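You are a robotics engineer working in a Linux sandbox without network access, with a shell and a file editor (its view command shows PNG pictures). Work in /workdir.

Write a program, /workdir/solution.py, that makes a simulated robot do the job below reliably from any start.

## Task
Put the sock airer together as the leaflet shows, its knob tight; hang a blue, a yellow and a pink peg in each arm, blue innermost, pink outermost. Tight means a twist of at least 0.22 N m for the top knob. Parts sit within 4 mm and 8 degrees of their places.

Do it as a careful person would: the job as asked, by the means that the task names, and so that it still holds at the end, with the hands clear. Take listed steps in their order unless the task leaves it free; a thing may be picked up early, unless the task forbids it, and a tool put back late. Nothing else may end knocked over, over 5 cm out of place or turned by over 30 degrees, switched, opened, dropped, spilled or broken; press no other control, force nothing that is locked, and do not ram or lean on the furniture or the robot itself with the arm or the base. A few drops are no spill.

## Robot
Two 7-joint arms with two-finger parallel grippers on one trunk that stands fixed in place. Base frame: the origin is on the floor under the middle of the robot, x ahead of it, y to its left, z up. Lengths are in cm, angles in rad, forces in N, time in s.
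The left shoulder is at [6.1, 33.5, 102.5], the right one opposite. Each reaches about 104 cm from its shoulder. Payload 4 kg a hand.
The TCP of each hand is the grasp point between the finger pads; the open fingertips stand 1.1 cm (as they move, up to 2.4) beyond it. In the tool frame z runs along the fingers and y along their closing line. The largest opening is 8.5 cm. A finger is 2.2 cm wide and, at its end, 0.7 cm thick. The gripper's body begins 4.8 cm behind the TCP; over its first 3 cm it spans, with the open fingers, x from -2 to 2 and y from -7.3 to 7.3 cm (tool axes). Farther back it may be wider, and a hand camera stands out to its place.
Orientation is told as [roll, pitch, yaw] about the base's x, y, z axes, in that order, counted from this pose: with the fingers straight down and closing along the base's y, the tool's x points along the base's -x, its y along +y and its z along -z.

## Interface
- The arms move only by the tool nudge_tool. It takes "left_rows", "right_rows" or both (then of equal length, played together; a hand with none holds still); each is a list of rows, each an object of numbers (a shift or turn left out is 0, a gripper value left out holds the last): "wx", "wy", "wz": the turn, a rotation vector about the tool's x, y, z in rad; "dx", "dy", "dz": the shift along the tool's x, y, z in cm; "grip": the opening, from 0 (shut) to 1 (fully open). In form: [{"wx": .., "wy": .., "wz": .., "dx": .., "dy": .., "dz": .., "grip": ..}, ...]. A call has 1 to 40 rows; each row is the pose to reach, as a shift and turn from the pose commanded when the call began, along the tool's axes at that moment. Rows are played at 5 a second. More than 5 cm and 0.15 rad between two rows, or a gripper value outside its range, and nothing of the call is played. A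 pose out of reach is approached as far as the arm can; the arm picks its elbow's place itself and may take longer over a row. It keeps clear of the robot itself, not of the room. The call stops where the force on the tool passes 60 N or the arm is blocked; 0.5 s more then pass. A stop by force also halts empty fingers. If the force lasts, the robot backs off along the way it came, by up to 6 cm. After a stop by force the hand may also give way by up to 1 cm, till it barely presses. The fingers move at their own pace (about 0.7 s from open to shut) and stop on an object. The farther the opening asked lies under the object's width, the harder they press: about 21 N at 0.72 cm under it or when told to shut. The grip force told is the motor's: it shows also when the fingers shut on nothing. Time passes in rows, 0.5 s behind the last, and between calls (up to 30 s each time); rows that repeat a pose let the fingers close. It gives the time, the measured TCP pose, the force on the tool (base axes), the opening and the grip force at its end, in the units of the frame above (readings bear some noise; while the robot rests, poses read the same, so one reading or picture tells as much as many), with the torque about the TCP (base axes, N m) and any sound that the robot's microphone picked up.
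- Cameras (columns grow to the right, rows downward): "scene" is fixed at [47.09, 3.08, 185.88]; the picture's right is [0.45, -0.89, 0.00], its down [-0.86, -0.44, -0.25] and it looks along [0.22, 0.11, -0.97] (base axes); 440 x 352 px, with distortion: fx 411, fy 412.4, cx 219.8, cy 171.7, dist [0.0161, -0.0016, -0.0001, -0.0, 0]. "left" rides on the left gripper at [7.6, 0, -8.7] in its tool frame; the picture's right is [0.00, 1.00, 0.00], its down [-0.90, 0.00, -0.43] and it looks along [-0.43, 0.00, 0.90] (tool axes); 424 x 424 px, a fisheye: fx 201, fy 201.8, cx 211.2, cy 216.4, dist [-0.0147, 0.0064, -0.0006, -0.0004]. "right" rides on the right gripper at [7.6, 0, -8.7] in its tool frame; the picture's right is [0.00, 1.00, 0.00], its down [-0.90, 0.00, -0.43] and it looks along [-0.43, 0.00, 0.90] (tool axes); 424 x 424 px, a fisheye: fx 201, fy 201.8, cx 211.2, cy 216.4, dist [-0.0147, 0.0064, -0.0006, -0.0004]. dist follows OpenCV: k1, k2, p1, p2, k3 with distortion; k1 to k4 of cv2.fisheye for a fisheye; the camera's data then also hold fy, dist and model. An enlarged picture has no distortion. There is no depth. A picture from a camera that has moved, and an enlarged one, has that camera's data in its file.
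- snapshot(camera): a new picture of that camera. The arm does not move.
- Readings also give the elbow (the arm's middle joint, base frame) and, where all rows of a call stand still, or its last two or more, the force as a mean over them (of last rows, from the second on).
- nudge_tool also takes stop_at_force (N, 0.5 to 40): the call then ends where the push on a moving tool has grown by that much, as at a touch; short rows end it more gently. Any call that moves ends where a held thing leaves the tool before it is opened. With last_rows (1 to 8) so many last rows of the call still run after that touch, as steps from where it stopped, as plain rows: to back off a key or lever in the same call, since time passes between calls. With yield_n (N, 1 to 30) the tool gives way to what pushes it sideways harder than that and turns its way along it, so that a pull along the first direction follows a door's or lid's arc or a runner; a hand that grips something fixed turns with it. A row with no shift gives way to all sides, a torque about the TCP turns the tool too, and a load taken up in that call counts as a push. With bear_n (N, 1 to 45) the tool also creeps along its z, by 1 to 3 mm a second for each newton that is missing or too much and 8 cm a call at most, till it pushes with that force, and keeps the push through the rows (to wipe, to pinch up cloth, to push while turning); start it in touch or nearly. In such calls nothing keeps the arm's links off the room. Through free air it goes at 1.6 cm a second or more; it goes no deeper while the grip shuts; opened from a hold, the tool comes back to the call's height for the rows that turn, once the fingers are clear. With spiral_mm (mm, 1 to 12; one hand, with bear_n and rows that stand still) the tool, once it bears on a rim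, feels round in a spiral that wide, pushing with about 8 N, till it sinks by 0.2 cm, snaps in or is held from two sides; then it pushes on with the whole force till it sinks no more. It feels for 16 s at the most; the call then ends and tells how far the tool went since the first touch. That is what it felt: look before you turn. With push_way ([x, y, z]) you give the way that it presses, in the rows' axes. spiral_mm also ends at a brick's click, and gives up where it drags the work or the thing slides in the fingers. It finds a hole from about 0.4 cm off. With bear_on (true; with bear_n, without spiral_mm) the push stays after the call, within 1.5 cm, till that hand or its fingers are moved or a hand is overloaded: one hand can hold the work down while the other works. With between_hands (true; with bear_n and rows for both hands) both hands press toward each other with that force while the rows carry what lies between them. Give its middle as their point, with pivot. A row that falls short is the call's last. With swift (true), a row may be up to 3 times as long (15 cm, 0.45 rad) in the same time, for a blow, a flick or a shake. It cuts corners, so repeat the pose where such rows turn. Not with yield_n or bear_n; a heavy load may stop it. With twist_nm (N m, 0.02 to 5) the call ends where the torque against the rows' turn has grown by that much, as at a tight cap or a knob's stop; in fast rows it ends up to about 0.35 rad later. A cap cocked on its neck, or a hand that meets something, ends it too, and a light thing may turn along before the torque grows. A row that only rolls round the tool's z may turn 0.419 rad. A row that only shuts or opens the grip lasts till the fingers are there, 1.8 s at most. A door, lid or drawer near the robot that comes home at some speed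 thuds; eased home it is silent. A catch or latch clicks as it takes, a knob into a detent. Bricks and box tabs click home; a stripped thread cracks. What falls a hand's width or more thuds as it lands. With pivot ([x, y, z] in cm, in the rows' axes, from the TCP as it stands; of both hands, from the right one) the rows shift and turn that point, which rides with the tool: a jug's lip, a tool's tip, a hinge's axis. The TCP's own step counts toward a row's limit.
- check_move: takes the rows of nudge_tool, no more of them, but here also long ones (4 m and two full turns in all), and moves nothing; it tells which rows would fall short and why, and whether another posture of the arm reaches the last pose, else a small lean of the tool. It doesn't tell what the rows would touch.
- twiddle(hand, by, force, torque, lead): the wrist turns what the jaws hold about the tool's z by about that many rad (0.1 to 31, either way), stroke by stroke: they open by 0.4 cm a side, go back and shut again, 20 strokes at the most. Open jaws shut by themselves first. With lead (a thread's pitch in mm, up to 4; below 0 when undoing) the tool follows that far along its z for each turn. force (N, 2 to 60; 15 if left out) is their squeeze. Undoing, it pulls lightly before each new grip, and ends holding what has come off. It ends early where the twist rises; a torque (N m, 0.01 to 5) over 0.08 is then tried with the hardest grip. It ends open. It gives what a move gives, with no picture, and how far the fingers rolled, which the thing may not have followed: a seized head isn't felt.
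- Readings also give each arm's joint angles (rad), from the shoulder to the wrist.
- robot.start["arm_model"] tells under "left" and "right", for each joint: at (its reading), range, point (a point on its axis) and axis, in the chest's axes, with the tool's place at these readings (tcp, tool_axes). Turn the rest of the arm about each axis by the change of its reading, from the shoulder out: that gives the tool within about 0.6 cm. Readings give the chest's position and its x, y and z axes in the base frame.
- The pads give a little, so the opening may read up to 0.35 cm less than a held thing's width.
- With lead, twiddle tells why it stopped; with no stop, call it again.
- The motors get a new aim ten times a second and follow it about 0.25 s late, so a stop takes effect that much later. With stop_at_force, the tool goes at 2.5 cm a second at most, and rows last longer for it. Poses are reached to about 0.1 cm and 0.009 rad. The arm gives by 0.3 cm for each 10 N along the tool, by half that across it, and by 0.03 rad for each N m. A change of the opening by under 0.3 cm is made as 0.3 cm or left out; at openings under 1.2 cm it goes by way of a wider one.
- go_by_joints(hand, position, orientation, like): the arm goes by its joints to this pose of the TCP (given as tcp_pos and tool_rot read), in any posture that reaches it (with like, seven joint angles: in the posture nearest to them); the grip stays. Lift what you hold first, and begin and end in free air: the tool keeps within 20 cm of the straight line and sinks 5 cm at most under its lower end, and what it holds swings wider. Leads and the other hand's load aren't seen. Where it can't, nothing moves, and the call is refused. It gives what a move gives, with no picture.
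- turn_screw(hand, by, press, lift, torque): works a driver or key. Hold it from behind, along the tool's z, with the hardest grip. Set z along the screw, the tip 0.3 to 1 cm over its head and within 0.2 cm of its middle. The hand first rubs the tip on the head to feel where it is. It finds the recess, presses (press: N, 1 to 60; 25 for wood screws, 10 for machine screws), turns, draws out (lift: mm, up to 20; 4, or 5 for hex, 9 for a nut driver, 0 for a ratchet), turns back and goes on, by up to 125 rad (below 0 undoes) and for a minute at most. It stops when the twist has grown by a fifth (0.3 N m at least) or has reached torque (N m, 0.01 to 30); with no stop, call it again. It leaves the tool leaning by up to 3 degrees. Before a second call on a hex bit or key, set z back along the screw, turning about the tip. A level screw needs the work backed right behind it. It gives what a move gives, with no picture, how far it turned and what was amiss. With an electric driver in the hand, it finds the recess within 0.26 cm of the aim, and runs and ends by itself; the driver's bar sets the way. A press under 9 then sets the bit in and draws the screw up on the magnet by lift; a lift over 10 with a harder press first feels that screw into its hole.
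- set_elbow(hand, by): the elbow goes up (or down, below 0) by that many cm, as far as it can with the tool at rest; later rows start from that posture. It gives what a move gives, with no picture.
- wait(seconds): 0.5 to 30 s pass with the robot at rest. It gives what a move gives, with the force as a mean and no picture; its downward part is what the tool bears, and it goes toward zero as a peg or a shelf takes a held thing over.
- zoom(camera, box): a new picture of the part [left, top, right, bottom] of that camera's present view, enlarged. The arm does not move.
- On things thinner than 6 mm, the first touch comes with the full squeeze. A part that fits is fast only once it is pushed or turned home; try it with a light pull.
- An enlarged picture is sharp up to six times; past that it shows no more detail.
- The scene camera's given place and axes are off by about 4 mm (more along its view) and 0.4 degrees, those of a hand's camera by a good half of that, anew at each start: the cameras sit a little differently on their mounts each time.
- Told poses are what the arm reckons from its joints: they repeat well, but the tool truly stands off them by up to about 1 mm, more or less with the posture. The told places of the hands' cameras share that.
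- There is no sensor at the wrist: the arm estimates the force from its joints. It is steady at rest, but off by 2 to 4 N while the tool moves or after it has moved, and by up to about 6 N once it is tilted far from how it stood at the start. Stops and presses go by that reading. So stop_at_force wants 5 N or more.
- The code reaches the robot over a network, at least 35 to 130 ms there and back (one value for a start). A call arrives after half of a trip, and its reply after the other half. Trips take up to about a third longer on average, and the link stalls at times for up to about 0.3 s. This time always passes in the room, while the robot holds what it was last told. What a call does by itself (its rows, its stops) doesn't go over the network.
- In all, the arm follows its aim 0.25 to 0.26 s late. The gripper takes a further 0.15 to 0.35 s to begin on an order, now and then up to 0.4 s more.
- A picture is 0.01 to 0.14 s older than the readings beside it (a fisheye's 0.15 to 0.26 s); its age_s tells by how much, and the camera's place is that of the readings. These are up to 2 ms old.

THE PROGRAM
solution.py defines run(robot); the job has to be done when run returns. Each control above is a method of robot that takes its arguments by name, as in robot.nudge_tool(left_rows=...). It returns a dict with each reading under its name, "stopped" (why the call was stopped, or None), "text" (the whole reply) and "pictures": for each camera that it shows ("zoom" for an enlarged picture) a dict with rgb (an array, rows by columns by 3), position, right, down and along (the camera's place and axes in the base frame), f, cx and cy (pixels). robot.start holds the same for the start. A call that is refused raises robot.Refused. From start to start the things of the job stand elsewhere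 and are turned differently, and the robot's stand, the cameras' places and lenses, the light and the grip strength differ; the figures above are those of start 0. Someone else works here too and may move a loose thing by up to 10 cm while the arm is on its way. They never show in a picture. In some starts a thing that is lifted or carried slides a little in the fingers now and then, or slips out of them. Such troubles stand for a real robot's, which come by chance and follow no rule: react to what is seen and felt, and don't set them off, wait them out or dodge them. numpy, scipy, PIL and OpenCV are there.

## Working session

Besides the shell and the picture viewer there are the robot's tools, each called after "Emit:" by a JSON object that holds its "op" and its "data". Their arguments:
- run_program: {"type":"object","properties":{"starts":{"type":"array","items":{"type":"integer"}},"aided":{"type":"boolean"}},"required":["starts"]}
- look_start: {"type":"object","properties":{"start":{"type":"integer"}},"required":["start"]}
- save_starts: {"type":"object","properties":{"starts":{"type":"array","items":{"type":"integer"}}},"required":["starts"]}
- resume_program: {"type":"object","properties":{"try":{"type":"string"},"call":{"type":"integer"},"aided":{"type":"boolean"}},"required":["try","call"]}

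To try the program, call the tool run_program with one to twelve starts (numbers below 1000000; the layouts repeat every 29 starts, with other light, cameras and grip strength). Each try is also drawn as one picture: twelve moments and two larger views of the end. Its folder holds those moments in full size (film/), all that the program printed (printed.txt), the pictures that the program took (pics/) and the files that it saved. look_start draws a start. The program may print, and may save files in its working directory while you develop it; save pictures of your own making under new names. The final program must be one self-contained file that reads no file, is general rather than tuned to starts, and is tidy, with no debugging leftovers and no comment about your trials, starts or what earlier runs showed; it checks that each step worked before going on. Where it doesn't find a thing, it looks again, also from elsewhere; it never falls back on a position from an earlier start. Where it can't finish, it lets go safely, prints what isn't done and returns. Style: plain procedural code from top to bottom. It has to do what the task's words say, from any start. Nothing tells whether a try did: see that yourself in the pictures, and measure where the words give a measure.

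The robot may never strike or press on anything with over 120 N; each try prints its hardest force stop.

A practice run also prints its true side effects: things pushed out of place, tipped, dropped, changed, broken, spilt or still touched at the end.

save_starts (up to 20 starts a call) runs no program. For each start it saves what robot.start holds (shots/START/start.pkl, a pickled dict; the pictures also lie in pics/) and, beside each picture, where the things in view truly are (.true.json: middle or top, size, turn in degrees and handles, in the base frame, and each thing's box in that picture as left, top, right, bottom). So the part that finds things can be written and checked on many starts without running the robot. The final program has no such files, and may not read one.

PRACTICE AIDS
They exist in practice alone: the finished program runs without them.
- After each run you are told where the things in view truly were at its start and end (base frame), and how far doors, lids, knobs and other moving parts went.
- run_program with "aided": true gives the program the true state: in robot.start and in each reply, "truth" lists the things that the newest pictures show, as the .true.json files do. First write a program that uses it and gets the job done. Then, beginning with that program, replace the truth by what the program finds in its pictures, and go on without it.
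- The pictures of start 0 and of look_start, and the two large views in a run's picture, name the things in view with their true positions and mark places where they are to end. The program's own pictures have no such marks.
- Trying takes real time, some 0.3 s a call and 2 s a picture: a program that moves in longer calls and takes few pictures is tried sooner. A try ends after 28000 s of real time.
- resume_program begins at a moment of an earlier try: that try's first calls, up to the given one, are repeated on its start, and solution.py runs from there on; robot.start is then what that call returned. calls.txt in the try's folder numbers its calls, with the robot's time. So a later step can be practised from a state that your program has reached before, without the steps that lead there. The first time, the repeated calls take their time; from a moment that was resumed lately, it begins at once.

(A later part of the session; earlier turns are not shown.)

Emit:
{"op": "run_program", "data": {"starts": [4,44,67,68,70,72,76,78,79,80,82,86], "aided": true}}

```text
start 4: the program ran to its end; ended at 1300 s after 775 calls; force stops 0; side effects: none; picture: runs/025_start4/film.png
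truly, at the start (base frame, cm): airer foot middle [71.8, 9.8, 74.6], turned -2.0 degrees; square post middle [79.1, 36.9, 81.8], turned -99.0 degrees; square hub middle [81.6, -12.8, 74.0], turned -80.0 degrees; slotted arm middle [64.9, 32.0, 73.4], turned -2.0 degrees; slotted arm middle [67.6, 46.2, 74.7], turned 126.0 degrees; slotted arm middle [66.4, -16.0, 74.7], turned -90.0 degrees; slotted arm middle [71.9, -16.1, 74.7], turned -90.0 degrees; pink airer peg middle [59.2, 55.8, 75.9], turned -99.0 degrees; blue airer peg middle [58.6, 51.7, 75.9], turned -99.0 degrees; yellow airer peg middle [57.9, 47.6, 75.9], turned -99.0 degrees; yellow airer peg middle [57.2, 43.4, 75.9], turned -99.0 degrees; pink airer peg middle [56.5, 39.3, 75.9], turned -99.0 degrees; blue airer peg middle [55.8, 35.1, 75.9], turned -99.0 degrees; yellow airer peg middle [58.9, -8.3, 75.9], turned -90.0 degrees; pink airer peg middle [58.9, -12.5, 75.9], turned -90.0 degrees; blue airer peg middle [58.9, -16.7, 75.9], turned -90.0 degrees
truly, at the end (base frame, cm): airer foot middle [61.6, 13.1, 74.6], turned -5.0 degrees; square post middle [61.6, 13.1, 83.2], turned -95.0 degrees; square hub middle [61.6, 13.0, 88.8], turned -96.0 degrees; slotted arm middle [69.6, 12.1, 89.3], turned -6.0 degrees; slotted arm middle [53.6, 14.0, 89.3], turned 173.0 degrees; slotted arm middle [60.7, 5.1, 89.3], turned -96.0 degrees; slotted arm middle [62.5, 21.0, 89.3], turned 84.0 degrees; pink airer peg middle [59.2, 55.8, 75.9], turned -99.0 degrees; blue airer peg middle [61.7, 48.4, 73.5], turned -172.0 degrees; yellow airer peg middle [57.9, 47.6, 75.9], turned -99.0 degrees; yellow airer peg middle [57.2, 43.4, 75.9], turned -99.0 degrees; pink airer peg middle [56.5, 39.3, 75.9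], turned -99.0 degrees; blue airer peg middle [55.5, 13.7, 89.1], turned 173.0 degrees; yellow airer peg middle [58.9, -8.3, 75.9], turned -90.0 degrees; pink airer peg middle [58.9, -12.5, 75.9], turned -90.0 degrees; blue airer peg middle [67.8, 12.3, 89.1], turned -6.0 degrees
Trying again: the blue peg left the left hand.
Trying again: no hand can take the blue peg.
Trying again: no hand can take the blue peg.
Trying again: no hand can take the blue peg.
Trying again: no hand can take the blue peg.
Trying again: no hand can take the blue peg.
Trying again: no hand can take the blue peg.
Trying again: no hand can take the blue peg.
Trying again: the blue peg is not where it was.
Not done: blue peg, yellow peg, yellow peg, yellow peg, yellow peg, pink peg, pink peg, pink peg, pink peg

start 44: the program ran to its end; ended at 1623 s after 900 calls; force stops 0; side effects: none; picture: runs/025_start44/film.png
truly, at the start (base frame, cm): airer foot middle [76.2, 23.2, 74.6], turned 135.0 degrees; square post middle [85.2, 46.4, 81.8], turned -95.0 degrees; square hub middle [86.6, -0.7, 74.0], turned 3.0 degrees; slotted arm middle [75.0, 43.1, 73.4], turned -2.0 degrees; slotted arm middle [71.8, 55.8, 73.8], turned -13.0 degrees; slotted arm middle [70.1, -7.2, 74.7], turned 86.0 degrees; slotted arm middle [81.5, -19.7, 73.4], turned -174.0 degrees; pink airer peg middle [63.9, 63.7, 75.9], turned -95.0 degrees; blue airer peg middle [63.5, 59.5, 75.9], turned -95.0 degrees; yellow airer peg middle [63.2, 55.3, 75.9], turned -95.0 degrees; yellow airer peg middle [62.8, 51.1, 75.9], turned -95.0 degrees; pink airer peg middle [62.5, 47.0, 75.9], turned -95.0 degrees; blue airer peg middle [62.2, 42.8, 75.9], turned -95.0 degrees; yellow airer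 peg middle [64.5, 2.3, 75.9], turned -93.0 degrees; pink airer peg middle [64.3, -1.9, 75.9], turned -93.0 degrees; blue airer peg middle [64.1, -6.1, 75.9], turned -93.0 degrees
truly, at the end (base frame, cm): airer foot middle [66.6, 22.2, 74.6], turned 101.0 degrees; square post middle [85.4, 41.2, 77.7], turned -152.0 degrees; square hub middle [81.3, 43.6, 80.8], turned 27.0 degrees; slotted arm middle [80.2, 37.1, 85.3], turned -97.0 degrees; slotted arm middle [81.7, 50.6, 76.8], turned 84.0 degrees; slotted arm middle [86.5, 46.7, 86.1], turned 27.0 degrees; slotted arm middle [75.4, 40.7, 76.3], turned -150.0 degrees; pink airer peg middle [63.7, 63.9, 75.9], turned -94.0 degrees; blue airer peg middle [76.7, 41.3, 77.4], turned -148.0 degrees; yellow airer peg middle [63.2, 55.5, 75.9], turned -94.0 degrees; yellow airer peg middle [62.9, 51.3, 75.9], turned -94.0 degrees; pink airer peg middle [62.6, 47.2, 75.9], turned -94.0 degrees; blue airer peg middle [62.3, 43.0, 75.9], turned -94.0 degrees; yellow airer peg middle [64.5, 2.3, 75.9], turned -93.0 degrees; pink airer peg middle [64.3, -1.9, 75.9], turned -93.0 degrees; blue airer peg middle [64.1, -6.1, 75.9], turned -93.0 degrees
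Trying again: the knob is not where it was.
Trying again: the knob has to be taken anew.
Trying again: the left hand did not get round the knob.
Trying again: the right hand did not get round the blue peg.
Trying again: the right hand did not get hold of the blue peg.
Trying again: the arm is not where it was put.
Trying again: the left hand did not get where it was sent.
Trying again: the arm is not where it was put.
Trying again: the arm is not where it was put.
Trying again: the left hand did not get where it was sent.
Trying again: the blue peg left the left hand.
Not done: arm, blue peg, blue peg, blue peg, blue peg, yellow peg, yellow peg, yellow peg, yellow peg, pink peg, pink peg, pink peg, pink peg

start 67: the program ran to its end; ended at 1969 s after 1345 calls; force stops 0; side effects: airer clip on the floor; picture: runs/025_start67/film.png
truly, at the start (base frame, cm): airer foot middle [75.5, 13.1, 74.6], turned 148.0 degrees; square post middle [80.2, 39.6, 81.8], turned -88.0 degrees; square hub middle [77.3, -10.9, 74.0], turned 101.0 degrees; slotted arm middle [65.9, 39.3, 74.6], turned 87.0 degrees; slotted arm middle [66.9, 54.9, 72.9], turned -150.0 degrees; slotted arm middle [63.4, -26.7, 72.9], turned 85.0 degrees; slotted arm middle [79.8, -16.4, 73.4], turned 2.0 degrees; pink airer peg middle [56.9, 54.2, 75.9], turned -88.0 degrees; blue airer peg middle [57.1, 50.0, 75.9], turned -88.0 degrees; yellow airer peg middle [57.2, 45.8, 75.9], turned -88.0 degrees; yellow airer peg middle [57.4, 41.6, 75.9], turned -88.0 degrees; pink airer peg middle [57.6, 37.4, 75.9], turned -88.0 degrees; blue airer peg middle [57.7, 33.2, 75.9], turned -88.0 degrees; yellow airer peg middle [57.4, -8.2, 75.9], turned -88.0 degrees; pink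 airer peg middle [57.6, -12.4, 75.9], turned -88.0 degrees; blue airer peg middle [57.7, -16.6, 75.9], turned -88.0 degrees
truly, at the end (base frame, cm): airer foot middle [62.9, 12.8, 74.6], turned -178.0 degrees; square post middle [62.9, 12.8, 83.1], turned -88.0 degrees; square hub middle [62.9, 12.8, 88.8], turned 91.0 degrees; slotted arm middle [54.8, 12.7, 89.3], turned -179.0 degrees; slotted arm middle [63.0, 4.8, 89.3], turned -89.0 degrees; slotted arm middle [62.9, 20.8, 89.3], turned 89.0 degrees; slotted arm middle [70.9, 12.9, 89.3], turned 0.0 degrees; pink airer peg middle [63.0, 26.0, 89.1], turned 90.0 degrees; blue airer peg middle [56.7, 12.7, 89.1], turned 180.0 degrees; yellow airer peg middle [72.6, 12.9, 89.1], turned -180.0 degrees; yellow airer peg middle [63.0, 22.5, 89.1], turned 90.0 degrees; pink airer peg middle [49.7, 12.6, 89.1], turned -179.0 degrees; blue airer peg middle [62.9, 19.0, 89.1], turned -90.0 degrees; yellow airer peg middle [53.2, 12.7, 89.1], turned 0.0 degrees; pink airer peg middle [63.1, -0.4, 89.1], turned -89.0 degrees; blue airer peg middle [69.1, 12.8, 89.1], turned 0.0 degrees
Trying again: the blue peg left the right hand.
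Trying again: no hand can take the blue peg.
Trying again: the blue peg is not where it was.
Trying again: the pink peg is not where it was.
Trying again: no pink peg is to be seen.
Trying again: no pink peg is to be seen.
Trying again: no pink peg is to be seen.
Trying again: no pink peg is to be seen.
Trying again: no pink peg is to be seen.
Trying again: no hand can take the pink peg.
Trying again: no hand can take the pink peg.
Trying again: no hand can take the pink peg.
Not done: pink peg

start 68: the program ran to its end; ended at 1382 s after 719 calls; force stops 0; side effects: none; picture: runs/025_start68/film.png
truly, at the start (base frame, cm): airer foot middle [73.9, 13.0, 74.6], turned 106.0 degrees; square post middle [79.3, 39.6, 81.8], turned -88.0 degrees; square hub middle [80.0, -11.3, 74.0], turned -78.0 degrees; slotted arm middle [70.2, 46.1, 74.0], turned 46.0 degrees; slotted arm middle [68.0, 30.6, 72.9], turned 26.0 degrees; slotted arm middle [64.5, -26.6, 72.9], turned 115.0 degrees; slotted arm middle [70.5, -14.9, 74.7], turned -88.0 degrees; pink airer peg middle [56.1, 54.3, 75.9], turned -88.0 degrees; blue airer peg middle [56.2, 50.1, 75.9], turned -88.0 degrees; yellow airer peg middle [56.4, 45.9, 75.9], turned -88.0 degrees; yellow airer peg middle [56.5, 41.7, 75.9], turned -88.0 degrees; pink airer peg middle [56.7, 37.5, 75.9], turned -88.0 degrees; blue airer peg middle [56.8, 33.3, 75.9], turned -88.0 degrees; yellow airer peg middle [57.2, -7.7, 75.9], turned -88.0 degrees; pink airer peg middle [57.3, -11.9, 75.9], turned -88.0 degrees; blue airer peg middle [57.5, -16.1, 75.9], turned -88.0 degrees
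truly, at the end (base frame, cm): airer foot middle [62.3, 12.9, 74.6], turned 92.0 degrees; square post middle [62.2, 12.9, 83.1], turned -88.0 degrees; square hub middle [62.3, 12.9, 88.8], turned -89.0 degrees; slotted arm middle [62.1, 20.9, 89.3], turned 91.0 degrees; slotted arm middle [62.4, 4.9, 89.3], turned -89.0 degrees; slotted arm middle [70.3, 13.0, 89.3], turned 1.0 degrees; slotted arm middle [54.2, 12.7, 89.3], turned -179.0 degrees; pink airer peg middle [49.1, 12.6, 89.1], turned -179.0 degrees; blue airer peg middle [56.1, 12.8, 89.1], turned -180.0 degrees; yellow airer peg middle [72.0, 13.0, 89.1], turned -179.0 degrees; yellow airer peg middle [62.1, 22.6, 89.1], turned 92.0 degrees; pink airer peg middle [62.0, 26.1, 89.1], turned 91.0 degrees; blue airer peg middle [62.2, 19.1, 89.1], turned -89.0 degrees; yellow airer peg middle [52.6, 12.7, 89.1], turned 1.0 degrees; pink airer peg middle [75.5, 13.1, 89.4], turned 1.0 degrees; blue airer peg middle [68.5, 12.9, 89.1], turned 1.0 degrees
The sock airer is complete.

start 70: the program ran to its end; ended at 1872 s after 1111 calls; force stops 0; side effects: none; picture: runs/025_start70/film.png
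truly, at the start (base frame, cm): airer foot middle [65.8, 9.7, 74.6], turned -58.0 degrees; square post middle [83.4, 37.8, 81.8], turned -94.0 degrees; square hub middle [79.5, -31.2, 74.0], turned 83.0 degrees; slotted arm middle [80.2, 54.6, 72.9], turned -50.0 degrees; slotted arm middle [73.8, 29.7, 73.0], turned -119.0 degrees; slotted arm middle [85.7, -13.6, 73.0], turned 15.0 degrees; slotted arm middle [64.6, -21.9, 74.6], turned 94.0 degrees; pink airer peg middle [61.9, 55.0, 75.9], turned -94.0 degrees; blue airer peg middle [61.6, 50.8, 75.9], turned -94.0 degrees; yellow airer peg middle [61.2, 46.6, 75.9], turned -94.0 degrees; yellow airer peg middle [60.9, 42.4, 75.9], turned -94.0 degrees; pink airer peg middle [60.6, 38.2, 75.9], turned -94.0 degrees; blue airer peg middle [60.3, 34.0, 75.9], turned -94.0 degrees; yellow airer peg middle [57.6, -7.0, 75.9], turned -93.0 degrees; pink airer peg middle [57.4, -11.2, 75.9], turned -93.0 degrees; blue airer peg middle [57.2, -15.4, 75.9], turned -93.0 degrees
truly, at the end (base frame, cm): airer foot middle [62.2, 13.4, 74.6], turned -94.0 degrees; square post middle [62.2, 13.4, 83.1], turned -93.0 degrees; square hub middle [62.2, 13.4, 88.8], turned 86.0 degrees; slotted arm middle [61.7, 5.4, 89.3], turned -93.0 degrees; slotted arm middle [54.2, 13.9, 89.3], turned 176.0 degrees; slotted arm middle [70.2, 12.8, 89.3], turned -4.0 degrees; slotted arm middle [62.7, 21.4, 89.3], turned 86.0 degrees; pink airer peg middle [63.1, 26.5, 89.1], turned 85.0 degrees; blue airer peg middle [62.6, 19.5, 89.1], turned 86.0 degrees; yellow airer peg middle [71.9, 12.7, 89.1], turned 176.0 degrees; yellow airer peg middle [52.5, 14.0, 89.1], turned 176.0 degrees; pink airer peg middle [49.0, 14.3, 89.1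], turned 176.0 degrees; blue airer peg middle [56.0, 13.8, 89.2], turned -4.0 degrees; yellow airer peg middle [62.9, 23.1, 89.1], turned 86.0 degrees; pink airer peg middle [75.4, 12.4, 89.2], turned 176.0 degrees; blue airer peg middle [68.4, 12.9, 89.1], turned -4.0 degrees
Trying again: the arm left the right hand.
Trying again: the arm left the right hand.
Trying again: the blue peg left the left hand.
Trying again: the pink peg left the left hand.
Trying again: the pink peg left the left hand.
Trying again: the pink peg is not where it was.
The sock airer is complete.

start 72: the program ran to its end; ended at 1387 s after 734 calls; force stops 0; side effects: none; picture: runs/025_start72/film.png
truly, at the start (base frame, cm): airer foot middle [73.0, 19.8, 74.6], turned 18.0 degrees; square post middle [89.8, 51.4, 81.8], turned -81.0 degrees; square hub middle [85.9, -1.2, 74.0], turned -161.0 degrees; slotted arm middle [78.7, 41.0, 73.0], turned -64.0 degrees; slotted arm middle [78.9, 65.6, 74.2], turned -95.0 degrees; slotted arm middle [70.6, -5.7, 74.7], turned -90.0 degrees; slotted arm middle [85.0, -12.7, 73.4], turned -8.0 degrees; pink airer peg middle [64.9, 63.2, 75.9], turned -81.0 degrees; blue airer peg middle [65.6, 59.0, 75.9], turned -81.0 degrees; yellow airer peg middle [66.2, 54.9, 75.9], turned -81.0 degrees; yellow airer peg middle [66.9, 50.7, 75.9], turned -81.0 degrees; pink airer peg middle [67.6, 46.6, 75.9], turned -81.0 degrees; blue airer peg middle [68.2, 42.4, 75.9], turned -81.0 degrees; yellow airer peg middle [63.1, 2.0, 75.9], turned -90.0 degrees; pink airer peg middle [63.1, -2.2, 75.9], turned -90.0 degrees; blue airer peg middle [63.1, -6.4, 75.9], turned -90.0 degrees
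truly, at the end (base frame, cm): airer foot middle [64.8, 22.9, 74.6], turned 9.0 degrees; square post middle [64.8, 22.9, 83.1], turned -171.0 degrees; square hub middle [64.8, 23.0, 88.8], turned -172.0 degrees; slotted arm middle [65.9, 15.0, 89.3], turned -82.0 degrees; slotted arm middle [63.8, 30.9, 89.3], turned 97.0 degrees; slotted arm middle [56.8, 21.8, 89.3], turned -172.0 degrees; slotted arm middle [72.7, 24.1, 89.3], turned 8.0 degrees; pink airer peg middle [66.6, 9.8, 89.1], turned 98.0 degrees; blue airer peg middle [58.6, 22.1, 89.1], turned -173.0 degrees; yellow airer peg middle [74.4, 24.3, 89.1], turned -172.0 degrees; yellow airer peg middle [55.1, 21.6, 89.1], turned -172.0 degrees; pink airer peg middle [63.2, 36.1, 89.1], turned 98.0 degrees; blue airer peg middle [64.0, 29.1, 89.2], turned 96.0 degrees; yellow airer peg middle [63.6, 32.6, 89.1], turned -83.0 degrees; pink airer peg middle [51.6, 21.1, 89.2], turned 8.0 degrees; blue airer peg middle [70.9, 23.8, 89.1], turned 8.0 degrees
Trying again: the foot is not where it was.
The sock airer is complete.

start 76: the program ran to its end; ended at 1517 s after 813 calls; force stops 0; side effects: none; picture: runs/025_start76/film.png
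truly, at the start (base frame, cm): airer foot middle [70.3, 12.1, 74.6], turned 38.0 degrees; square post middle [79.8, 38.8, 81.8], turned -95.0 degrees; square hub middle [80.9, -12.8, 74.0], turned -83.0 degrees; slotted arm middle [72.8, 50.4, 74.7], turned 127.0 degrees; slotted arm middle [69.2, 31.1, 72.9], turned 18.0 degrees; slotted arm middle [66.2, -26.4, 72.9], turned 92.0 degrees; slotted arm middle [74.8, -25.2, 73.4], turned -86.0 degrees; pink airer peg middle [58.5, 56.1, 75.9], turned -95.0 degrees; blue airer peg middle [58.2, 52.0, 75.9], turned -95.0 degrees; yellow airer peg middle [57.8, 47.8, 75.9], turned -95.0 degrees; yellow airer peg middle [57.5, 43.6, 75.9], turned -95.0 degrees; pink airer peg middle [57.1, 39.4, 75.9], turned -95.0 degrees; blue airer peg middle [56.8, 35.2, 75.9], turned -95.0 degrees; yellow airer peg middle [58.4, -7.3, 75.9], turned -93.0 degrees; pink airer peg middle [58.3, -11.5, 75.9], turned -93.0 degrees; blue airer peg middle [58.1, -15.7, 75.9], turned -93.0 degrees
truly, at the end (base frame, cm): airer foot middle [63.0, 13.6, 74.6], turned -4.0 degrees; square post middle [63.0, 13.6, 83.2], turned -94.0 degrees; square hub middle [63.0, 13.5, 88.8], turned -95.0 degrees; slotted arm middle [55.0, 14.2, 89.3], turned 176.0 degrees; slotted arm middle [63.7, 21.6, 89.3], turned 85.0 degrees; slotted arm middle [71.0, 12.9, 89.3], turned -5.0 degrees; slotted arm middle [62.4, 5.5, 89.3], turned -94.0 degrees; pink airer peg middle [49.9, 14.5, 89.1], turned 175.0 degrees; blue airer peg middle [63.6, 19.7, 89.1], turned 85.0 degrees; yellow airer peg middle [72.7, 12.7, 89.2], turned 175.0 degrees; yellow airer peg middle [63.9, 23.2, 89.1], turned 85.0 degrees; pink airer peg middle [64.1, 26.7, 89.1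], turned 85.0 degrees; blue airer peg middle [56.9, 14.0, 89.1], turned 175.0 degrees; yellow airer peg middle [53.4, 14.3, 89.1], turned -5.0 degrees; pink airer peg middle [76.2, 12.4, 89.1], turned -5.0 degrees; blue airer peg middle [69.2, 13.0, 89.1], turned -5.0 degrees
Trying again: the hub is not where it was.
The sock airer is complete.

start 78: the program ran to its end; ended at 1316 s after 698 calls; force stops 0; side effects: none; picture: runs/025_start78/film.png
truly, at the start (base frame, cm): airer foot middle [77.8, 24.1, 74.6], turned -133.0 degrees; square post middle [85.4, 46.7, 81.8], turned -93.0 degrees; square hub middle [81.7, -0.7, 74.0], turned -86.0 degrees; slotted arm middle [75.8, 54.3, 73.4], turned 157.0 degrees; slotted arm middle [79.5, 65.8, 72.9], turned -16.0 degrees; slotted arm middle [70.0, -4.8, 74.7], turned -94.0 degrees; slotted arm middle [75.5, -19.1, 73.4], turned -179.0 degrees; pink airer peg middle [63.5, 63.2, 75.9], turned -93.0 degrees; blue airer peg middle [63.3, 59.0, 75.9], turned -93.0 degrees; yellow airer peg middle [63.1, 54.9, 75.9], turned -93.0 degrees; yellow airer peg middle [62.9, 50.7, 75.9], turned -93.0 degrees; pink airer peg middle [62.7, 46.5, 75.9], turned -93.0 degrees; blue airer peg middle [62.5, 42.3, 75.9], turned -93.0 degrees; yellow airer peg middle [63.0, 3.4, 75.9], turned -94.0 degrees; pink airer peg middle [62.8, -0.8, 75.9], turned -94.0 degrees; blue airer peg middle [62.5, -5.0, 75.9], turned -94.0 degrees
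truly, at the end (base frame, cm): airer foot middle [65.5, 22.5, 74.6], turned -169.0 degrees; square post middle [65.5, 22.5, 83.2], turned -169.0 degrees; square hub middle [65.5, 22.5, 88.8], turned -81.0 degrees; slotted arm middle [64.3, 30.4, 89.3], turned 98.0 degrees; slotted arm middle [73.5, 23.7, 89.3], turned 9.0 degrees; slotted arm middle [66.8, 14.6, 89.3], turned -81.0 degrees; slotted arm middle [57.6, 21.2, 89.3], turned -171.0 degrees; pink airer peg middle [63.6, 35.5, 89.1], turned 99.0 degrees; blue airer peg middle [59.4, 21.5, 89.1], turned -171.0 degrees; yellow airer peg middle [75.1, 24.0, 89.1], turned -171.0 degrees; yellow airer peg middle [64.1, 32.1, 89.1], turned 99.0 degrees; pink airer peg middle [67.6, 9.4, 89.1], turned -81.0 degrees; blue airer peg middle [64.6, 28.6, 89.1], turned 98.0 degrees; yellow airer peg middle [56.0, 20.9, 89.1], turned 9.0 degrees; pink airer peg middle [52.5, 20.4, 89.1], turned 9.0 degrees; blue airer peg middle [71.7, 23.4, 89.1], turned 9.0 degrees
The sock airer is complete.

start 79: the program ran to its end; ended at 999 s after 512 calls; force stops 0; side effects: airer clip is still touched; picture: runs/025_start79/film.png
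truly, at the start (base frame, cm): airer foot middle [73.1, 11.3, 74.6], turned 175.0 degrees; square post middle [79.2, 40.8, 81.8], turned -90.0 degrees; square hub middle [80.2, -10.5, 74.0], turned -76.0 degrees; slotted arm middle [69.2, 45.5, 74.7], turned 168.0 degrees; slotted arm middle [68.6, 31.7, 73.0], turned -57.0 degrees; slotted arm middle [68.7, -26.2, 73.4], turned -15.0 degrees; slotted arm middle [70.7, -14.4, 74.7], turned -86.0 degrees; pink airer peg middle [56.6, 56.5, 75.9], turned -90.0 degrees; blue airer peg middle [56.6, 52.3, 75.9], turned -90.0 degrees; yellow airer peg middle [56.5, 48.1, 75.9], turned -90.0 degrees; yellow airer peg middle [56.5, 43.9, 75.9], turned -90.0 degrees; pink airer peg middle [56.5, 39.7, 75.9], turned -90.0 degrees; blue airer peg middle [56.5, 35.5, 75.9], turned -90.0 degrees; yellow airer peg middle [57.2, -7.5, 75.9], turned -86.0 degrees; pink airer peg middle [57.5, -11.7, 75.9], turned -86.0 degrees; blue airer peg middle [57.8, -15.9, 75.9], turned -86.0 degrees
truly, at the end (base frame, cm): airer foot middle [62.4, 14.2, 74.6], turned -178.0 degrees; square post middle [89.5, 61.7, 77.6], turned -40.0 degrees; square hub middle [84.9, 60.2, 80.6], turned -40.0 degrees; slotted arm middle [79.7, 64.4, 76.2], turned 138.0 degrees; slotted arm middle [89.3, 56.0, 86.0], turned -40.0 degrees; slotted arm middle [85.2, 66.8, 85.3], turned 84.0 degrees; slotted arm middle [84.1, 53.2, 76.8], turned -93.0 degrees; pink airer peg middle [56.6, 56.5, 75.9], turned -90.0 degrees; blue airer peg middle [56.6, 52.3, 75.9], turned -90.0 degrees; yellow airer peg middle [56.5, 48.1, 75.9], turned -90.0 degrees; yellow airer peg middle [56.5, 43.9, 75.9], turned -90.0 degrees; pink airer peg middle [56.5, 39.7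, 75.9], turned -90.0 degrees; blue airer peg middle [83.7, 54.6, 78.0], turned -93.0 degrees; yellow airer peg middle [57.2, -7.5, 75.9], turned -86.0 degrees; pink airer peg middle [57.5, -11.7, 75.9], turned -86.0 degrees; blue airer peg middle [57.8, -15.9, 75.9], turned -86.0 degrees
Trying again: the arm is not where it was.
Trying again: the arm is not where it was put.
Trying again: the arm is not where it was put.
Trying again: the arm is not where it was put.
Trying again: the left hand did not get where it was sent.
 L['part'].get('seat') else '')
                                                                                                                                                  ~~~~~~~~~^^^^^^^^^^^^^^^^^^^
  File "solution.py", line 1327, in seat_pose
    return seat["host"]["part"]["pose"] @ seat["offset"]
           ~~~~~~~~~~~~~~~~~~~~^^^^^^^^
TypeError: 'NoneType' object is not subscriptable

start 80: the program ran to its end; ended at 1724 s after 990 calls; force stops 0; side effects: none; picture: runs/025_start80/film.png
truly, at the start (base frame, cm): airer foot middle [72.7, 9.7, 74.6], turned 133.0 degrees; square post middle [81.4, 41.6, 81.8], turned -84.0 degrees; square hub middle [80.0, -10.4, 74.0], turned -76.0 degrees; slotted arm middle [63.6, 45.9, 74.7], turned 82.0 degrees; slotted arm middle [71.0, 48.4, 74.7], turned -84.0 degrees; slotted arm middle [65.1, -14.7, 74.7], turned -86.0 degrees; slotted arm middle [71.2, -26.3, 73.1], turned -92.0 degrees; pink airer peg middle [57.3, 54.7, 75.9], turned -84.0 degrees; blue airer peg middle [57.7, 50.6, 75.9], turned -84.0 degrees; yellow airer peg middle [58.1, 46.4, 75.9], turned -84.0 degrees; yellow airer peg middle [58.5, 42.2, 75.9], turned -84.0 degrees; pink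 airer peg middle [59.0, 38.0, 75.9], turned -84.0 degrees; blue airer peg middle [59.4, 33.8, 75.9], turned -84.0 degrees; yellow airer peg middle [57.1, -7.5, 75.9], turned -86.0 degrees; pink airer peg middle [57.4, -11.7, 75.9], turned -86.0 degrees; blue airer peg middle [57.7, -15.9, 75.9], turned -86.0 degrees
truly, at the end (base frame, cm): airer foot middle [63.1, 13.2, 74.6], turned 95.0 degrees; square post middle [79.6, 15.0, 77.5], turned -107.0 degrees; square hub middle [82.9, 11.6, 80.5], turned -108.0 degrees; slotted arm middle [77.0, 9.2, 85.4], turned -161.0 degrees; slotted arm middle [85.7, 17.5, 85.1], turned 67.0 degrees; slotted arm middle [81.0, 5.1, 76.2], turned -110.0 degrees; slotted arm middle [89.4, 13.4, 76.2], turned 20.0 degrees; pink airer peg middle [87.3, 21.5, 87.9], turned 72.0 degrees; blue airer peg middle [78.3, 9.8, 84.2], turned -162.0 degrees; yellow airer peg middle [90.7, 14.0, 75.1], turned -163.0 degrees; yellow airer peg middle [75.6, 8.8, 86.3], turned -157.0 degrees; pink airer peg middle [59.1, 38.0, 75.9], turned -84.0 degrees; blue airer peg middle [85.1, 16.1, 84.0], turned 68.0 degrees; yellow airer peg middle [86.2, 18.9, 85.9], turned -113.0 degrees; pink airer peg middle [57.4, -11.7, 75.9], turned -86.0 degrees; blue airer peg middle [87.9, 13.0, 77.1], turned 19.0 degrees
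Trying again: the left hand did not get hold of the arm.
Trying again: the arm left the left hand.
Trying again: the arm is not where it was put.
Trying again: the arm is not where it was put.
Trying again: the arm is not where it was put.
Trying again: the pink peg left the left hand.
Trying again: the arm is not where it was.
Trying again: the arm is not where it was.
Trying again: the arm is not where it was.
Trying again: the arm is not where it was.
Not done: arm, blue peg, yellow peg, pink peg, pink peg, pink peg, pink peg

start 82: the program ran to its end; ended at 1423 s after 770 calls; force stops 0; side effects: none; picture: runs/025_start82/film.png
truly, at the start (base frame, cm): airer foot middle [70.9, 17.3, 74.6], turned 157.0 degrees; square post middle [81.6, 41.0, 81.8], turned -90.0 degrees; square hub middle [80.8, -12.5, 74.0], turned -80.0 degrees; slotted arm middle [66.4, 48.8, 74.7], turned -90.0 degrees; slotted arm middle [71.6, 44.9, 74.7], turned 88.0 degrees; slotted arm middle [65.6, -15.7, 74.7], turned -90.0 degrees; slotted arm middle [71.2, -18.5, 74.7], turned 81.0 degrees; pink airer peg middle [58.9, 56.5, 75.9], turned -90.0 degrees; blue airer peg middle [58.9, 52.3, 75.9], turned -90.0 degrees; yellow airer peg middle [58.9, 48.1, 75.9], turned -90.0 degrees; yellow airer peg middle [58.9, 43.9, 75.9], turned -90.0 degrees; pink airer peg middle [58.9, 39.7, 75.9], turned -90.0 degrees; blue airer peg middle [58.8, 35.5, 75.9], turned -90.0 degrees; yellow airer peg middle [58.1, -8.0, 75.9], turned -90.0 degrees; pink airer peg middle [58.1, -12.2, 75.9], turned -90.0 degrees; blue airer peg middle [58.1, -16.4, 75.9], turned -90.0 degrees
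truly, at the end (base frame, cm): airer foot middle [61.7, 13.8, 74.6], turned 179.0 degrees; square post middle [61.7, 13.8, 83.1], turned -91.0 degrees; square hub middle [61.7, 13.8, 88.8], turned -92.0 degrees; slotted arm middle [62.0, 21.8, 89.3], turned 87.0 degrees; slotted arm middle [53.6, 14.1, 89.3], turned 178.0 degrees; slotted arm middle [61.5, 5.8, 89.3], turned -90.0 degrees; slotted arm middle [69.7, 13.5, 89.3], turned -2.0 degrees; pink airer peg middle [62.2, 27.0, 89.1], turned 87.0 degrees; blue airer peg middle [55.5, 14.1, 89.1], turned 178.0 degrees; yellow airer peg middle [71.4, 13.4, 89.1], turned 178.0 degrees; yellow airer peg middle [62.1, 23.5, 89.1], turned 88.0 degrees; pink airer peg middle [48.5, 14.3, 89.1], turned 178.0 degrees; blue airer peg middle [62.0, 20.0, 89.1], turned 88.0 degrees; yellow airer peg middle [52.0, 14.2, 89.1], turned -2.0 degrees; pink airer peg middle [74.9, 13.3, 89.1], turned -2.0 degrees; blue airer peg middle [67.9, 13.5, 89.1], turned -2.0 degrees
Trying again: the hub is not where it was.
The sock airer is complete.

start 86: the program ran to its end; ended at 2009 s after 1240 calls; force stops 0; side effects: none; picture: runs/025_start86/film.png
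truly, at the start (base frame, cm): airer foot middle [73.8, 9.8, 74.6], turned -119.0 degrees; square post middle [85.8, 37.5, 81.8], turned -90.0 degrees; square hub middle [86.4, -11.0, 74.0], turned -76.0 degrees; slotted arm middle [58.4, 30.2, 72.9], turned 79.0 degrees; slotted arm middle [79.0, 32.0, 73.0], turned -94.0 degrees; slotted arm middle [68.0, -22.5, 73.4], turned -85.0 degrees; slotted arm middle [91.4, -24.5, 73.1], turned 51.0 degrees; pink airer peg middle [63.1, 53.0, 75.9], turned -90.0 degrees; blue airer peg middle [63.1, 48.8, 75.9], turned -90.0 degrees; yellow airer peg middle [63.1, 44.6, 75.9], turned -90.0 degrees; yellow airer peg middle [63.1, 40.4, 75.9], turned -90.0 degrees; pink airer peg middle [63.1, 36.2, 75.9], turned -90.0 degrees; blue airer peg middle [63.1, 32.0, 75.9], turned -90.0 degrees; yellow airer peg middle [63.5, -8.1, 75.9], turned -86.0 degrees; pink airer peg middle [63.8, -12.3, 75.9], turned -86.0 degrees; blue airer peg middle [64.1, -16.5, 75.9], turned -86.0 degrees
truly, at the end (base frame, cm): airer foot middle [67.0, 12.0, 74.6], turned -89.0 degrees; square post middle [67.0, 12.0, 83.2], turned -179.0 degrees; square hub middle [66.9, 12.0, 88.8], turned -91.0 degrees; slotted arm middle [58.9, 12.1, 89.3], turned 179.0 degrees; slotted arm middle [66.9, 4.0, 89.3], turned -90.0 degrees; slotted arm middle [75.0, 11.9, 89.3], turned -1.0 degrees; slotted arm middle [67.0, 20.1, 89.3], turned 89.0 degrees; pink airer peg middle [63.1, 53.0, 75.9], turned -90.0 degrees; blue airer peg middle [73.1, 11.9, 89.2], turned 179.0 degrees; yellow airer peg middle [63.1, 44.6, 75.9], turned -90.0 degrees; yellow airer peg middle [63.1, 40.4, 75.9], turned -90.0 degrees; pink airer peg middle [63.1, 36.2,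 75.9], turned -90.0 degrees; blue airer peg middle [60.8, 12.1, 89.1], turned -1.0 degrees; yellow airer peg middle [63.5, -8.1, 75.9], turned -86.0 degrees; pink airer peg middle [63.8, -12.3, 75.9], turned -86.0 degrees; blue airer peg middle [66.9, 5.8, 89.1], turned -91.0 degrees
Trying again: the hub is not where it was put.
Trying again: the knob has to be taken anew.
Trying again: the blue peg is not where it was.
Trying again: the blue peg is not where it was.
Trying again: the blue peg is not where it was.
Trying again: the blue peg is not where it was.
Trying again: the blue peg is not where it was.
Trying again: the left hand did not get where it was sent.
Trying again: no hand can take the blue peg.
Trying again: the blue peg is not where it was.
Trying again: the blue peg is not where it was.
Trying again: no hand can take the blue peg.
Trying again: the blue peg is not where it was.
Trying again: the blue peg is not where it was.
Trying again: no hand can take the blue peg.
Trying again: the blue peg is not where it was.
Not done: blue peg, yellow peg, yellow peg, yellow peg, yellow peg, pink peg, pink peg, pink peg, pink peg
```

```bash
cd /workdir; rm -rf runs/*/pics; for s in 79 80 44; do echo == $s; grep -n "PRINT" runs/025_start$s/log.txt | cut -c1-110 | head -8; done; a=$(grep "not where it was put" runs/025_start79/log.txt | head -1 | awk '{print $1}'); dev/lg 025_start79 $((a-32)) $a 200;  a=$(grep "not where it was put" runs/025_start80/log.txt | head -1 | awk '{print $1}'); dev/lg 025_start80 $((a-32)) $a 200
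```

```text
== 79
58: 141    262 PRINT Trying again: the arm is not where it was.
224: 438    906 PRINT Trying again: the arm is not where it was put.
229: 469    939 PRINT Trying again: the arm is not where it was put.
234: 502    977 PRINT Trying again: the arm is not where it was put.
240: 509    994 PRINT Trying again: the left hand did not get where it was sent.
242: 512    999 PRINT  L['part'].get('seat') else '')
== 80
118: 220    392 PRINT Trying again: the left hand did not get hold of the arm.
136: 275    467 PRINT Trying again: the arm left the left hand.
463: 781   1421 PRINT Trying again: the arm is not where it was put.
468: 812   1452 PRINT Trying again: the arm is not where it was put.
473: 845   1488 PRINT Trying again: the arm is not where it was put.
475: 848   1496 PRINT Trying again: the pink peg left the left hand.
484: 888   1557 PRINT Trying again: the arm is not where it was.
489: 921   1609 PRINT Trying again: the arm is not where it was.
== 44
190: 322    614 PRINT Trying again: the knob is not where it was.
275: 465    821 PRINT Trying again: the knob has to be taken anew.
286: 513    883 PRINT Trying again: the left hand did not get round the knob.
397: 726   1368 PRINT Trying again: the right hand did not get round the blue peg.
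411: 778   1450 PRINT Trying again: the right hand did not get hold of the blue peg.
419: 814   1497 PRINT Trying again: the arm is not where it was put.
425: 821   1514 PRINT Trying again: the left hand did not get where it was sent.
433: 858   1560 PRINT Trying again: the arm is not where it was put.
 406 846 press None left [0.06 -0.06 -0.02] F [-3.2 -2.2 0.3] 
 408 846 v93 load right q0.53 e1.8 blue peg#6 [70.59 1.35 103.34] y168.3 t71.0 ERR [-0.01 0.05 0.04] y0 t0
 408 846 moved in hand [-0.03 -0.04 0.12] [0.57 -0.28 0.06] op 2.29
 415 860 v94 load right q0.54 e2.7 blue peg#6 [70.78 1.37 103.05] y168.6 t73.6 ERR [0.08 0.07 -0.15] y-0 t2
 415 860 way blue peg right cost 5.7 HANDOVER g0 at [0. 2.17 -4.38] z [0.01 -1. 0.01] y [-1. -0.01 -0.] hold 0.4
 419 867 v95 load right q0.57 e3.2 blue peg#6 [69.96 -9.61 102.9] y85.3 t46.4 ERR [0.06 -0.01 0.] y-1 t0
 423 878 v96 load left q0.64 e2.6 blue peg#6 [69.92 -9.68 102.93] y85.9 t46.1 ERR [0.02 -0.08 0.03] y-0 t0
 427 885 press None left [-0.04 -0.01 -0.05] F [-1.1 -0.5 -0.4] 
 428 885 v97 load left q0.57 e2.3 blue peg#6 [69.93 -9.65 102.95] y86.2 t46.2 ERR [0.03 -0.05 0.05] y0 t0
 435 898 v98 load left q0.47 e1.2 blue peg#6 [69.93 -9.04 102.64] y90.0 t27.6 ERR [0.03 0.56 -0.16] y3 t-17
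 435 898 way blue peg left cost 0.4 g0 at [-0.05 -0. 1.27] z [-0. 0. -1.] y [0. 1. 0.] hold 0.2
 438 906 v99 host left q0.09 e-7.5 arm#18 [54.72 14.88 89.3] y-174.9 t0.1
 438 906 PRINT Trying again: the arm is not where it was put.
 751 1378 v188 load left q0.57 e2.6 pink peg#15 [61.98 26.22 94.98] y94.6 t0.1 ERR [-0.02 -0.08 -0.02] y-0 t-1
 755 1384 press None left [0.06 0.07 4.8] F [1. 0.7 1.2] off seat [-0.01 0.08 3.97]
 756 1384 v189 load left q0.57 e2.4 pink peg#15 [61.96 26.32 93.07] y94.2 t0.5 ERR [-0.04 -0.08 -0.03] y0 t-1
 757 1387 press None left [0.01 0.02 4.82] F [1.1 0.5 2.7] off seat [0.01 0.11 3.4]
 758 1387 v190 load left q0.63 e3.0 pink peg#15 [61.97 26.37 92.5] y94.2 t0.7 ERR [-0.03 -0.13 -0.1] y0 t-2
 760 1392 press None left [0.03 -0.08 3.83] F [1.6 0.5 3.5] off seat [-0.02 0.22 2.35]
 761 1392 v191 load left q0.64 e2.9 pink peg#15 [61.97 26.41 91.45] y94.3 t1.6 ERR [-0.03 -0.19 -0.15] y0 t-1
 763 1395 press None left [0.1 0.13 3.7] F [-0.6 -2.2 3.6] off seat [0.21 0.4 2.25]
 764 1395 v192 load left q0.68 e3.2 pink peg#15 [62.11 26.5 91.39] y94.3 t2.0 ERR [0.01 -0.2 -0.11] y0 t-1
 767 1400 press None left [0.12 0.04 3.64] F [0. 0.7 4.5] off seat [0.06 0.4 2.19]
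 768 1400 v193 load left q0.63 e2.7 pink peg#15 [62.18 26.54 91.33] y94.0 t3.1 ERR [-0.02 -0.16 -0.07] y-0 t0
 771 1404 press None left [-0.01 0.08 3.65] F [-0.6 -0.9 3.5] off seat [0.19 0.36 2.12]
 772 1404 v194 load left q0.63 e2.7 pink peg#15 [62.22 26.62 91.25] y94.1 t1.3 ERR [0.02 -0.08 -0.15] y0 t-1
 776 1412 press None left [-0.05 0.12 0.8] F [-0.6 -0.8 5.8] off seat [0.11 0.88 -0.79]
 777 1412 v195 load left q0.58 e1.6 pink peg#15 [62.15 26.84 88.33] y94.3 t4.9 ERR [0.05 -0.06 -0.17] y0 t1
 778 1417 way pink peg left cost 0.6 g0 at [-0.05 -0.02 1.26] z [-0.02 -0. -1.] y [0. 1. -0.] hold 0.2
 781 1421 v196 host left q0.13 e-9.1 arm#18 [62.08 19.96 89.3] y96.4 t0.0
 781 1421 PRINT Trying again: the arm is not where it was put.
```

```bash
cd /workdir && dev/lg 025_start79 335 406 200; echo; dev/lg 025_start44 655 790 200
```

```text
 335 642 v79 seated left q0.68 e5.8 knob#21 [62.48 14.21 91.08] y136.1 t0.3
 335 642 rise 0.36
 343 720 ! twiddle left None None 17.453 [62.42, 14.23, 93.51] F [-0.9, -1.1, 1.5] M [0.28, -0.04, -0.07]
 351 738 v80 host left q0.76 e8.7 hub#4 [62.49 14.18 88.82] y90.6 t0.2 ERR [0.09 -0.02 0.02] y-0 t0
 352 738 v81 seated left q0.73 e6.6 knob#21 [62.47 14.17 90.76] y96.6 t0.2
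 352 738 rise 0.04
 360 766 ! twiddle left the twist at the wrist rose to the torque asked for None 2.531 [62.47, 14.13, 93.33] F [1.2, -1.5, 0.3] M [0.15, 0.24, -0.07]
 362 770 ! row 5 the torque grew by the amount asked; the commanded pose is now the measured one None [62.48, 14.14, 93.34] F [0.9, -0.5, 1.0] M [-0.03, 0.14, -0.06]
 366 774 v82 host left q0.74 e8.3 hub#4 [62.5 14.14 88.82] y89.8 t0.2 ERR [0.1 -0.06 0.02] y-0 t0
 367 774 v83 seated left q0.68 e4.9 knob#21 [62.48 14.13 90.66] y101.2 t0.3
 367 774 rise 0.00
 367 774 STEP 9 blue peg 4 real 1417 cpu 188
 367 774 way blue peg left cost 0.8 g8 at [0. 0. 1.26] z [0. 0. -1.] y [0. 1. 0.] hold 0.2
 371 784 v84 loose left q0.71 e3.2 blue peg#6 [56.55 35.47 75.9] y-90.8 t0.0 ERR [0.05 -0.03 0.] y-1 t0
 375 791 press None left [-0.01 0.02 -0.01] F [0. -0.9 1.] 
 376 791 v85 loose left q0.70 e3.5 blue peg#6 [56.56 35.44 75.9] y-90.6 t0.1 ERR [0.06 -0.06 0.] y-1 t0
 379 795 v86 load left q0.59 e2.7 blue peg#6 [56.55 35.35 78.64] y-90.8 t0.2 ERR [0.05 -0.05 -0.06] y0 t0
 379 795 way blue peg left cost 0.4 g0 at [-0.1 -0.01 1.28] z [0. -0. -1.] y [-0. 1. -0.] hold 0.2
 382 802 v87 host left q0.85 e22.7 arm#18 [54.51 14.15 89.31] y179.8 t0.1 ERR [0.11 -0.05 0.01] y-0 t0
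 383 802 v88 load left q0.55 e2.3 blue peg#6 [56.35 19.19 95.07] y-179.8 t0.1 ERR [0.05 -0.11 -0.03] y0 t0
 386 806 v89 load left q0.63 e3.2 blue peg#6 [56.33 14.13 94.98] y179.7 t0.1 ERR [0.03 -0.07 -0.02] y-0 t0
 390 816 press None left [-0.01 -0.07 0.78] F [-0.1 -0.3 1.5] off seat [-0.02 -0.05 -0.05]
 392 816 v90 load left q0.55 e1.6 blue peg#6 [55.05 14.1 90.16] y-179.7 t42.1 ERR [-1.25 -0.1 1.06] y0 t42
 392 816 moved in hand [0.6 -0. -0.33] [-0. -41.79 -0.] op 1.41
 393 821 way blue peg left cost 11.6 HANDOVER g0 at [1.13 -0.01 0.26] z [-0.66 0. -0.75] y [-0. 1. 0.] hold 0.1
 397 829 v91 load left q0.48 e1.2 blue peg#6 [69.92 2.43 103.23] y134.2 t53.9 ERR [-0.68 1.23 -0.07] y-34 t-17
 397 829 moved in hand [0.04 0. -0.04] [0. -2.82 0.] op 1.41
 402 838 v92 load right q0.49 e1.7 blue peg#6 [70.59 1.35 103.35] y168.3 t71.0 ERR [-0.01 0.05 0.05] y0 t0
 402 838 moved in hand [-0.24 -0. 0.5] [0.01 44.67 -0.01] op 2.29
 406 846 press None left [0.06 -0.06 -0.02] F [-3.2 -2.2 0.3] 

 655 1269 v143 load left q0.62 e3.0 blue peg#5 [60.62 16.24 94.91] y-170.6 t0.3 ERR [0.02 0.04 0.11] y0 t0
 658 1273 v144 load left q0.60 e2.9 blue peg#5 [60.47 21.28 94.98] y-171.0 t0.1 ERR [0.07 -0.02 0.08] y0 t0
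 662 1279 press None left [-0.02 -0.07 5.16] F [-0.3 0. 2.7] off seat [-0.04 -0.01 4.37]
 663 1279 v145 load left q0.58 e2.5 blue peg#5 [60.42 21.3 93.45] y-171.3 t0.4 ERR [0.02 0. 0.05] y-0 t0
 664 1282 way blue peg left cost 0.3 g0 at [0.09 -0. 1.36] z [-0.01 -0. -1.] y [-0. 1. -0.] hold 0.3
 667 1285 v146 host left q0.85 e23.5 arm#17 [58.75 20.85 89.31] y-170.5 t0.1 ERR [0.05 0.05 0.01] y1 t0
 668 1285 v147 load left q0.60 e2.8 blue peg#5 [60.53 16.35 95.] y-171.3 t0.3 ERR [0.03 0.05 0.] y-0 t0
 671 1289 v148 load left q0.60 e2.9 blue peg#5 [60.5 21.21 95.04] y-170.4 t0.1 ERR [-0. 0.01 0.04] y-0 t0
 675 1295 press None left [-0.04 -0.01 5.09] F [-0.2 0. 1.4] off seat [-0.14 0.06 4.3]
 676 1295 v149 load left q0.58 e2.5 blue peg#5 [60.37 21.19 93.38] y-170.4 t0.2 ERR [-0.03 -0.01 -0.02] y-0 t0
 677 1297 way blue peg left cost 0.3 g0 at [0.08 0. 1.37] z [-0.01 -0. -1.] y [-0. 1. -0.] hold 0.3
 680 1301 v150 host left q0.86 e23.6 arm#17 [58.82 20.56 89.31] y-167.5 t0.1 ERR [0.12 0.06 0.01] y0 t0
 681 1301 v151 load left q0.61 e2.9 blue peg#5 [60.47 16.15 95.16] y-170.4 t0.3 ERR [0.07 0.05 0.06] y-0 t-1
 684 1304 v152 load left q0.61 e3.0 blue peg#5 [60.57 21.01 94.96] y-167.2 t0.3 ERR [0.07 0.01 0.06] y-0 t0
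 688 1311 press None left [-0. -0. 5.35] F [-0.2 -0.9 2.8] off seat [-0.01 -0.12 4.57]
 689 1311 v153 load left q0.62 e3.1 blue peg#5 [60.61 20.85 93.67] y-167.7 t1.3 ERR [0.01 0.05 0.07] y0 t0
 690 1313 way blue peg left cost 0.3 g0 at [0.05 0.01 1.36] z [0.01 0. -1.] y [0. 1. 0.] hold 0.3
 693 1316 v154 host left q0.83 e25.4 arm#17 [58.83 20.65 89.31] y-168.0 t0.3 ERR [0.13 0.05 0.01] y-0 t0
 694 1316 v155 load left q0.62 e3.1 blue peg#5 [60.59 15.94 95.] y-167.4 t1.1 ERR [0.09 0.04 0.1] y-0 t0
 697 1320 v156 load left q0.62 e3.0 blue peg#5 [60.55 21.03 94.93] y-167.9 t0.7 ERR [0.05 0.03 0.03] y0 t1
 701 1327 press None left [-0.05 -0.08 4.98] F [0.5 1. 0.9] off seat [0.04 0.06 4.18]
 702 1327 v157 load left q0.58 e2.5 blue peg#5 [60.59 21.07 93.28] y-168.0 t0.8 ERR [-0.01 -0.03 -0.02] y0 t-0
 703 1330 press None left [0.14 -0.01 5.09] F [1.2 0.1 -1.2] off seat [0.18 0.05 3.43]
 705 1330 v158 load left q0.64 e3.1 blue peg#5 [60.8 21.09 92.38] y-167.9 t4.9 ERR [0.1 0.09 -0.12] y0 t4
 707 1338 press None left [-0.11 -0.07 1.62] F [-0.5 0.1 2.1] off seat [-0.11 -0.06 -0.04]
 709 1338 v159 load left q0.57 e1.9 blue peg#5 [58.74 20.6 90.] y-168.2 t51.5 ERR [-1.76 -0.4 0.9] y-0 t50
 709 1338 moved in hand [0.48 -0.01 0.12] [0.01 -51.89 -0.] op 1.4
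 710 1343 way blue peg left cost 11.2 HANDOVER g0 at [1.65 0.01 0.47] z [-0.8 -0. -0.6] y [0. 1. -0.] hold 0.2
 714 1348 v160 load left q0.51 e1.4 blue peg#5 [74.23 -2.26 92.61] y168.4 t60.8 ERR [-1.67 -0.36 0.41] y-36 t19
 719 1357 v161 load right q0.36 e0.7 blue peg#5 [72.61 -0.96 94.69] y79.7 t108.9
 723 1364 press None left [-2.5 -0.87 -0.11] F [-1.6 5.1 -2.2] 
 725 1364 v162 load right q0.05 e-0.5 blue peg#5 [73.7 4.32 99.14] y54.4 t125.3
 726 1368 PRINT Trying again: the right hand did not get round the blue peg.
 727 1373 SHORT left [75.36 49.85 98.] [73.65 52.15 99.03] angle 0.08 [-0.2 0.64 0.12 1.27 -0.07 0.71 0.01] [59.36 0.7 0.65 -0.07] clock: 1372.9 left_tcp_pos: [73.65, 52.15, 99.03] left_tool_rot: [-0.
 727 1373 route left n [19, 4, 20] room 2.5 (2.5 2.5) strain [0.6, 1.1, 1.1] cpu 0.1
 729 1377 ! go_by_joints left None None [79.99, 49.44, 111.98] F [1.5, 1.0, -2.7] M [-0.12, 0.22, 0.14]
 760 1388 survey s163 scene cpu 20 missing []
 760 1388 STEP 12 blue peg 4 real 2268 cpu 286
 760 1388 way blue peg left cost 11.5 HANDOVER g0 at [1.66 0.02 0.42] z [-0.81 -0. -0.59] y [0. 1. -0.] hold 0.2
 764 1420 v164 load left q0.47 e1.1 blue peg#5 [74.95 -3.02 93.04] y144.0 t14.2 ERR [-0.55 0.48 -0.16] y1 t-23
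 764 1420 moved in hand [0.08 -0.02 0.04] [0. 3.18 -0.] op 1.4
 769 1430 v165 load right q0.53 e3.0 blue peg#5 [75.25 -3.26 93.56] y142.7 t35.2 ERR [-0.25 0.04 0.36] y1 t0
 769 1430 moved in hand [-0.49 0.04 0.] [-0.03 52.43 -0.2] op 3.59
 773 1439 press None left [0.05 -0.02 0.04] F [0.3 2.2 -4.] 
 775 1439 v166 load right q0.21 e-0.6 blue peg#5 [74.14 -2.56 95.12] y142.4 t39.6 ERR [-1.36 0.84 1.92] y0 t5
 778 1450 PRINT Trying again: the right hand did not get hold of the blue peg.
 780 1456 CONTORTED right [-0.74 1.92 -1.57 1.68 0.08 0.02 2.44] [-0.04 1.13 0. 1.72 0. -1.45 2.22]
 780 1456 route right n [22, 78, 8] room 2.5 (2.5 2.5) strain [0.6, 1.0, 0.0] cpu 0.1
 782 1465 ! go_by_joints right None None [42.52, -44.41, 112.0] F [-0.1, -0.2, 0.5] M [0.08, 0.14, 0.11]
```

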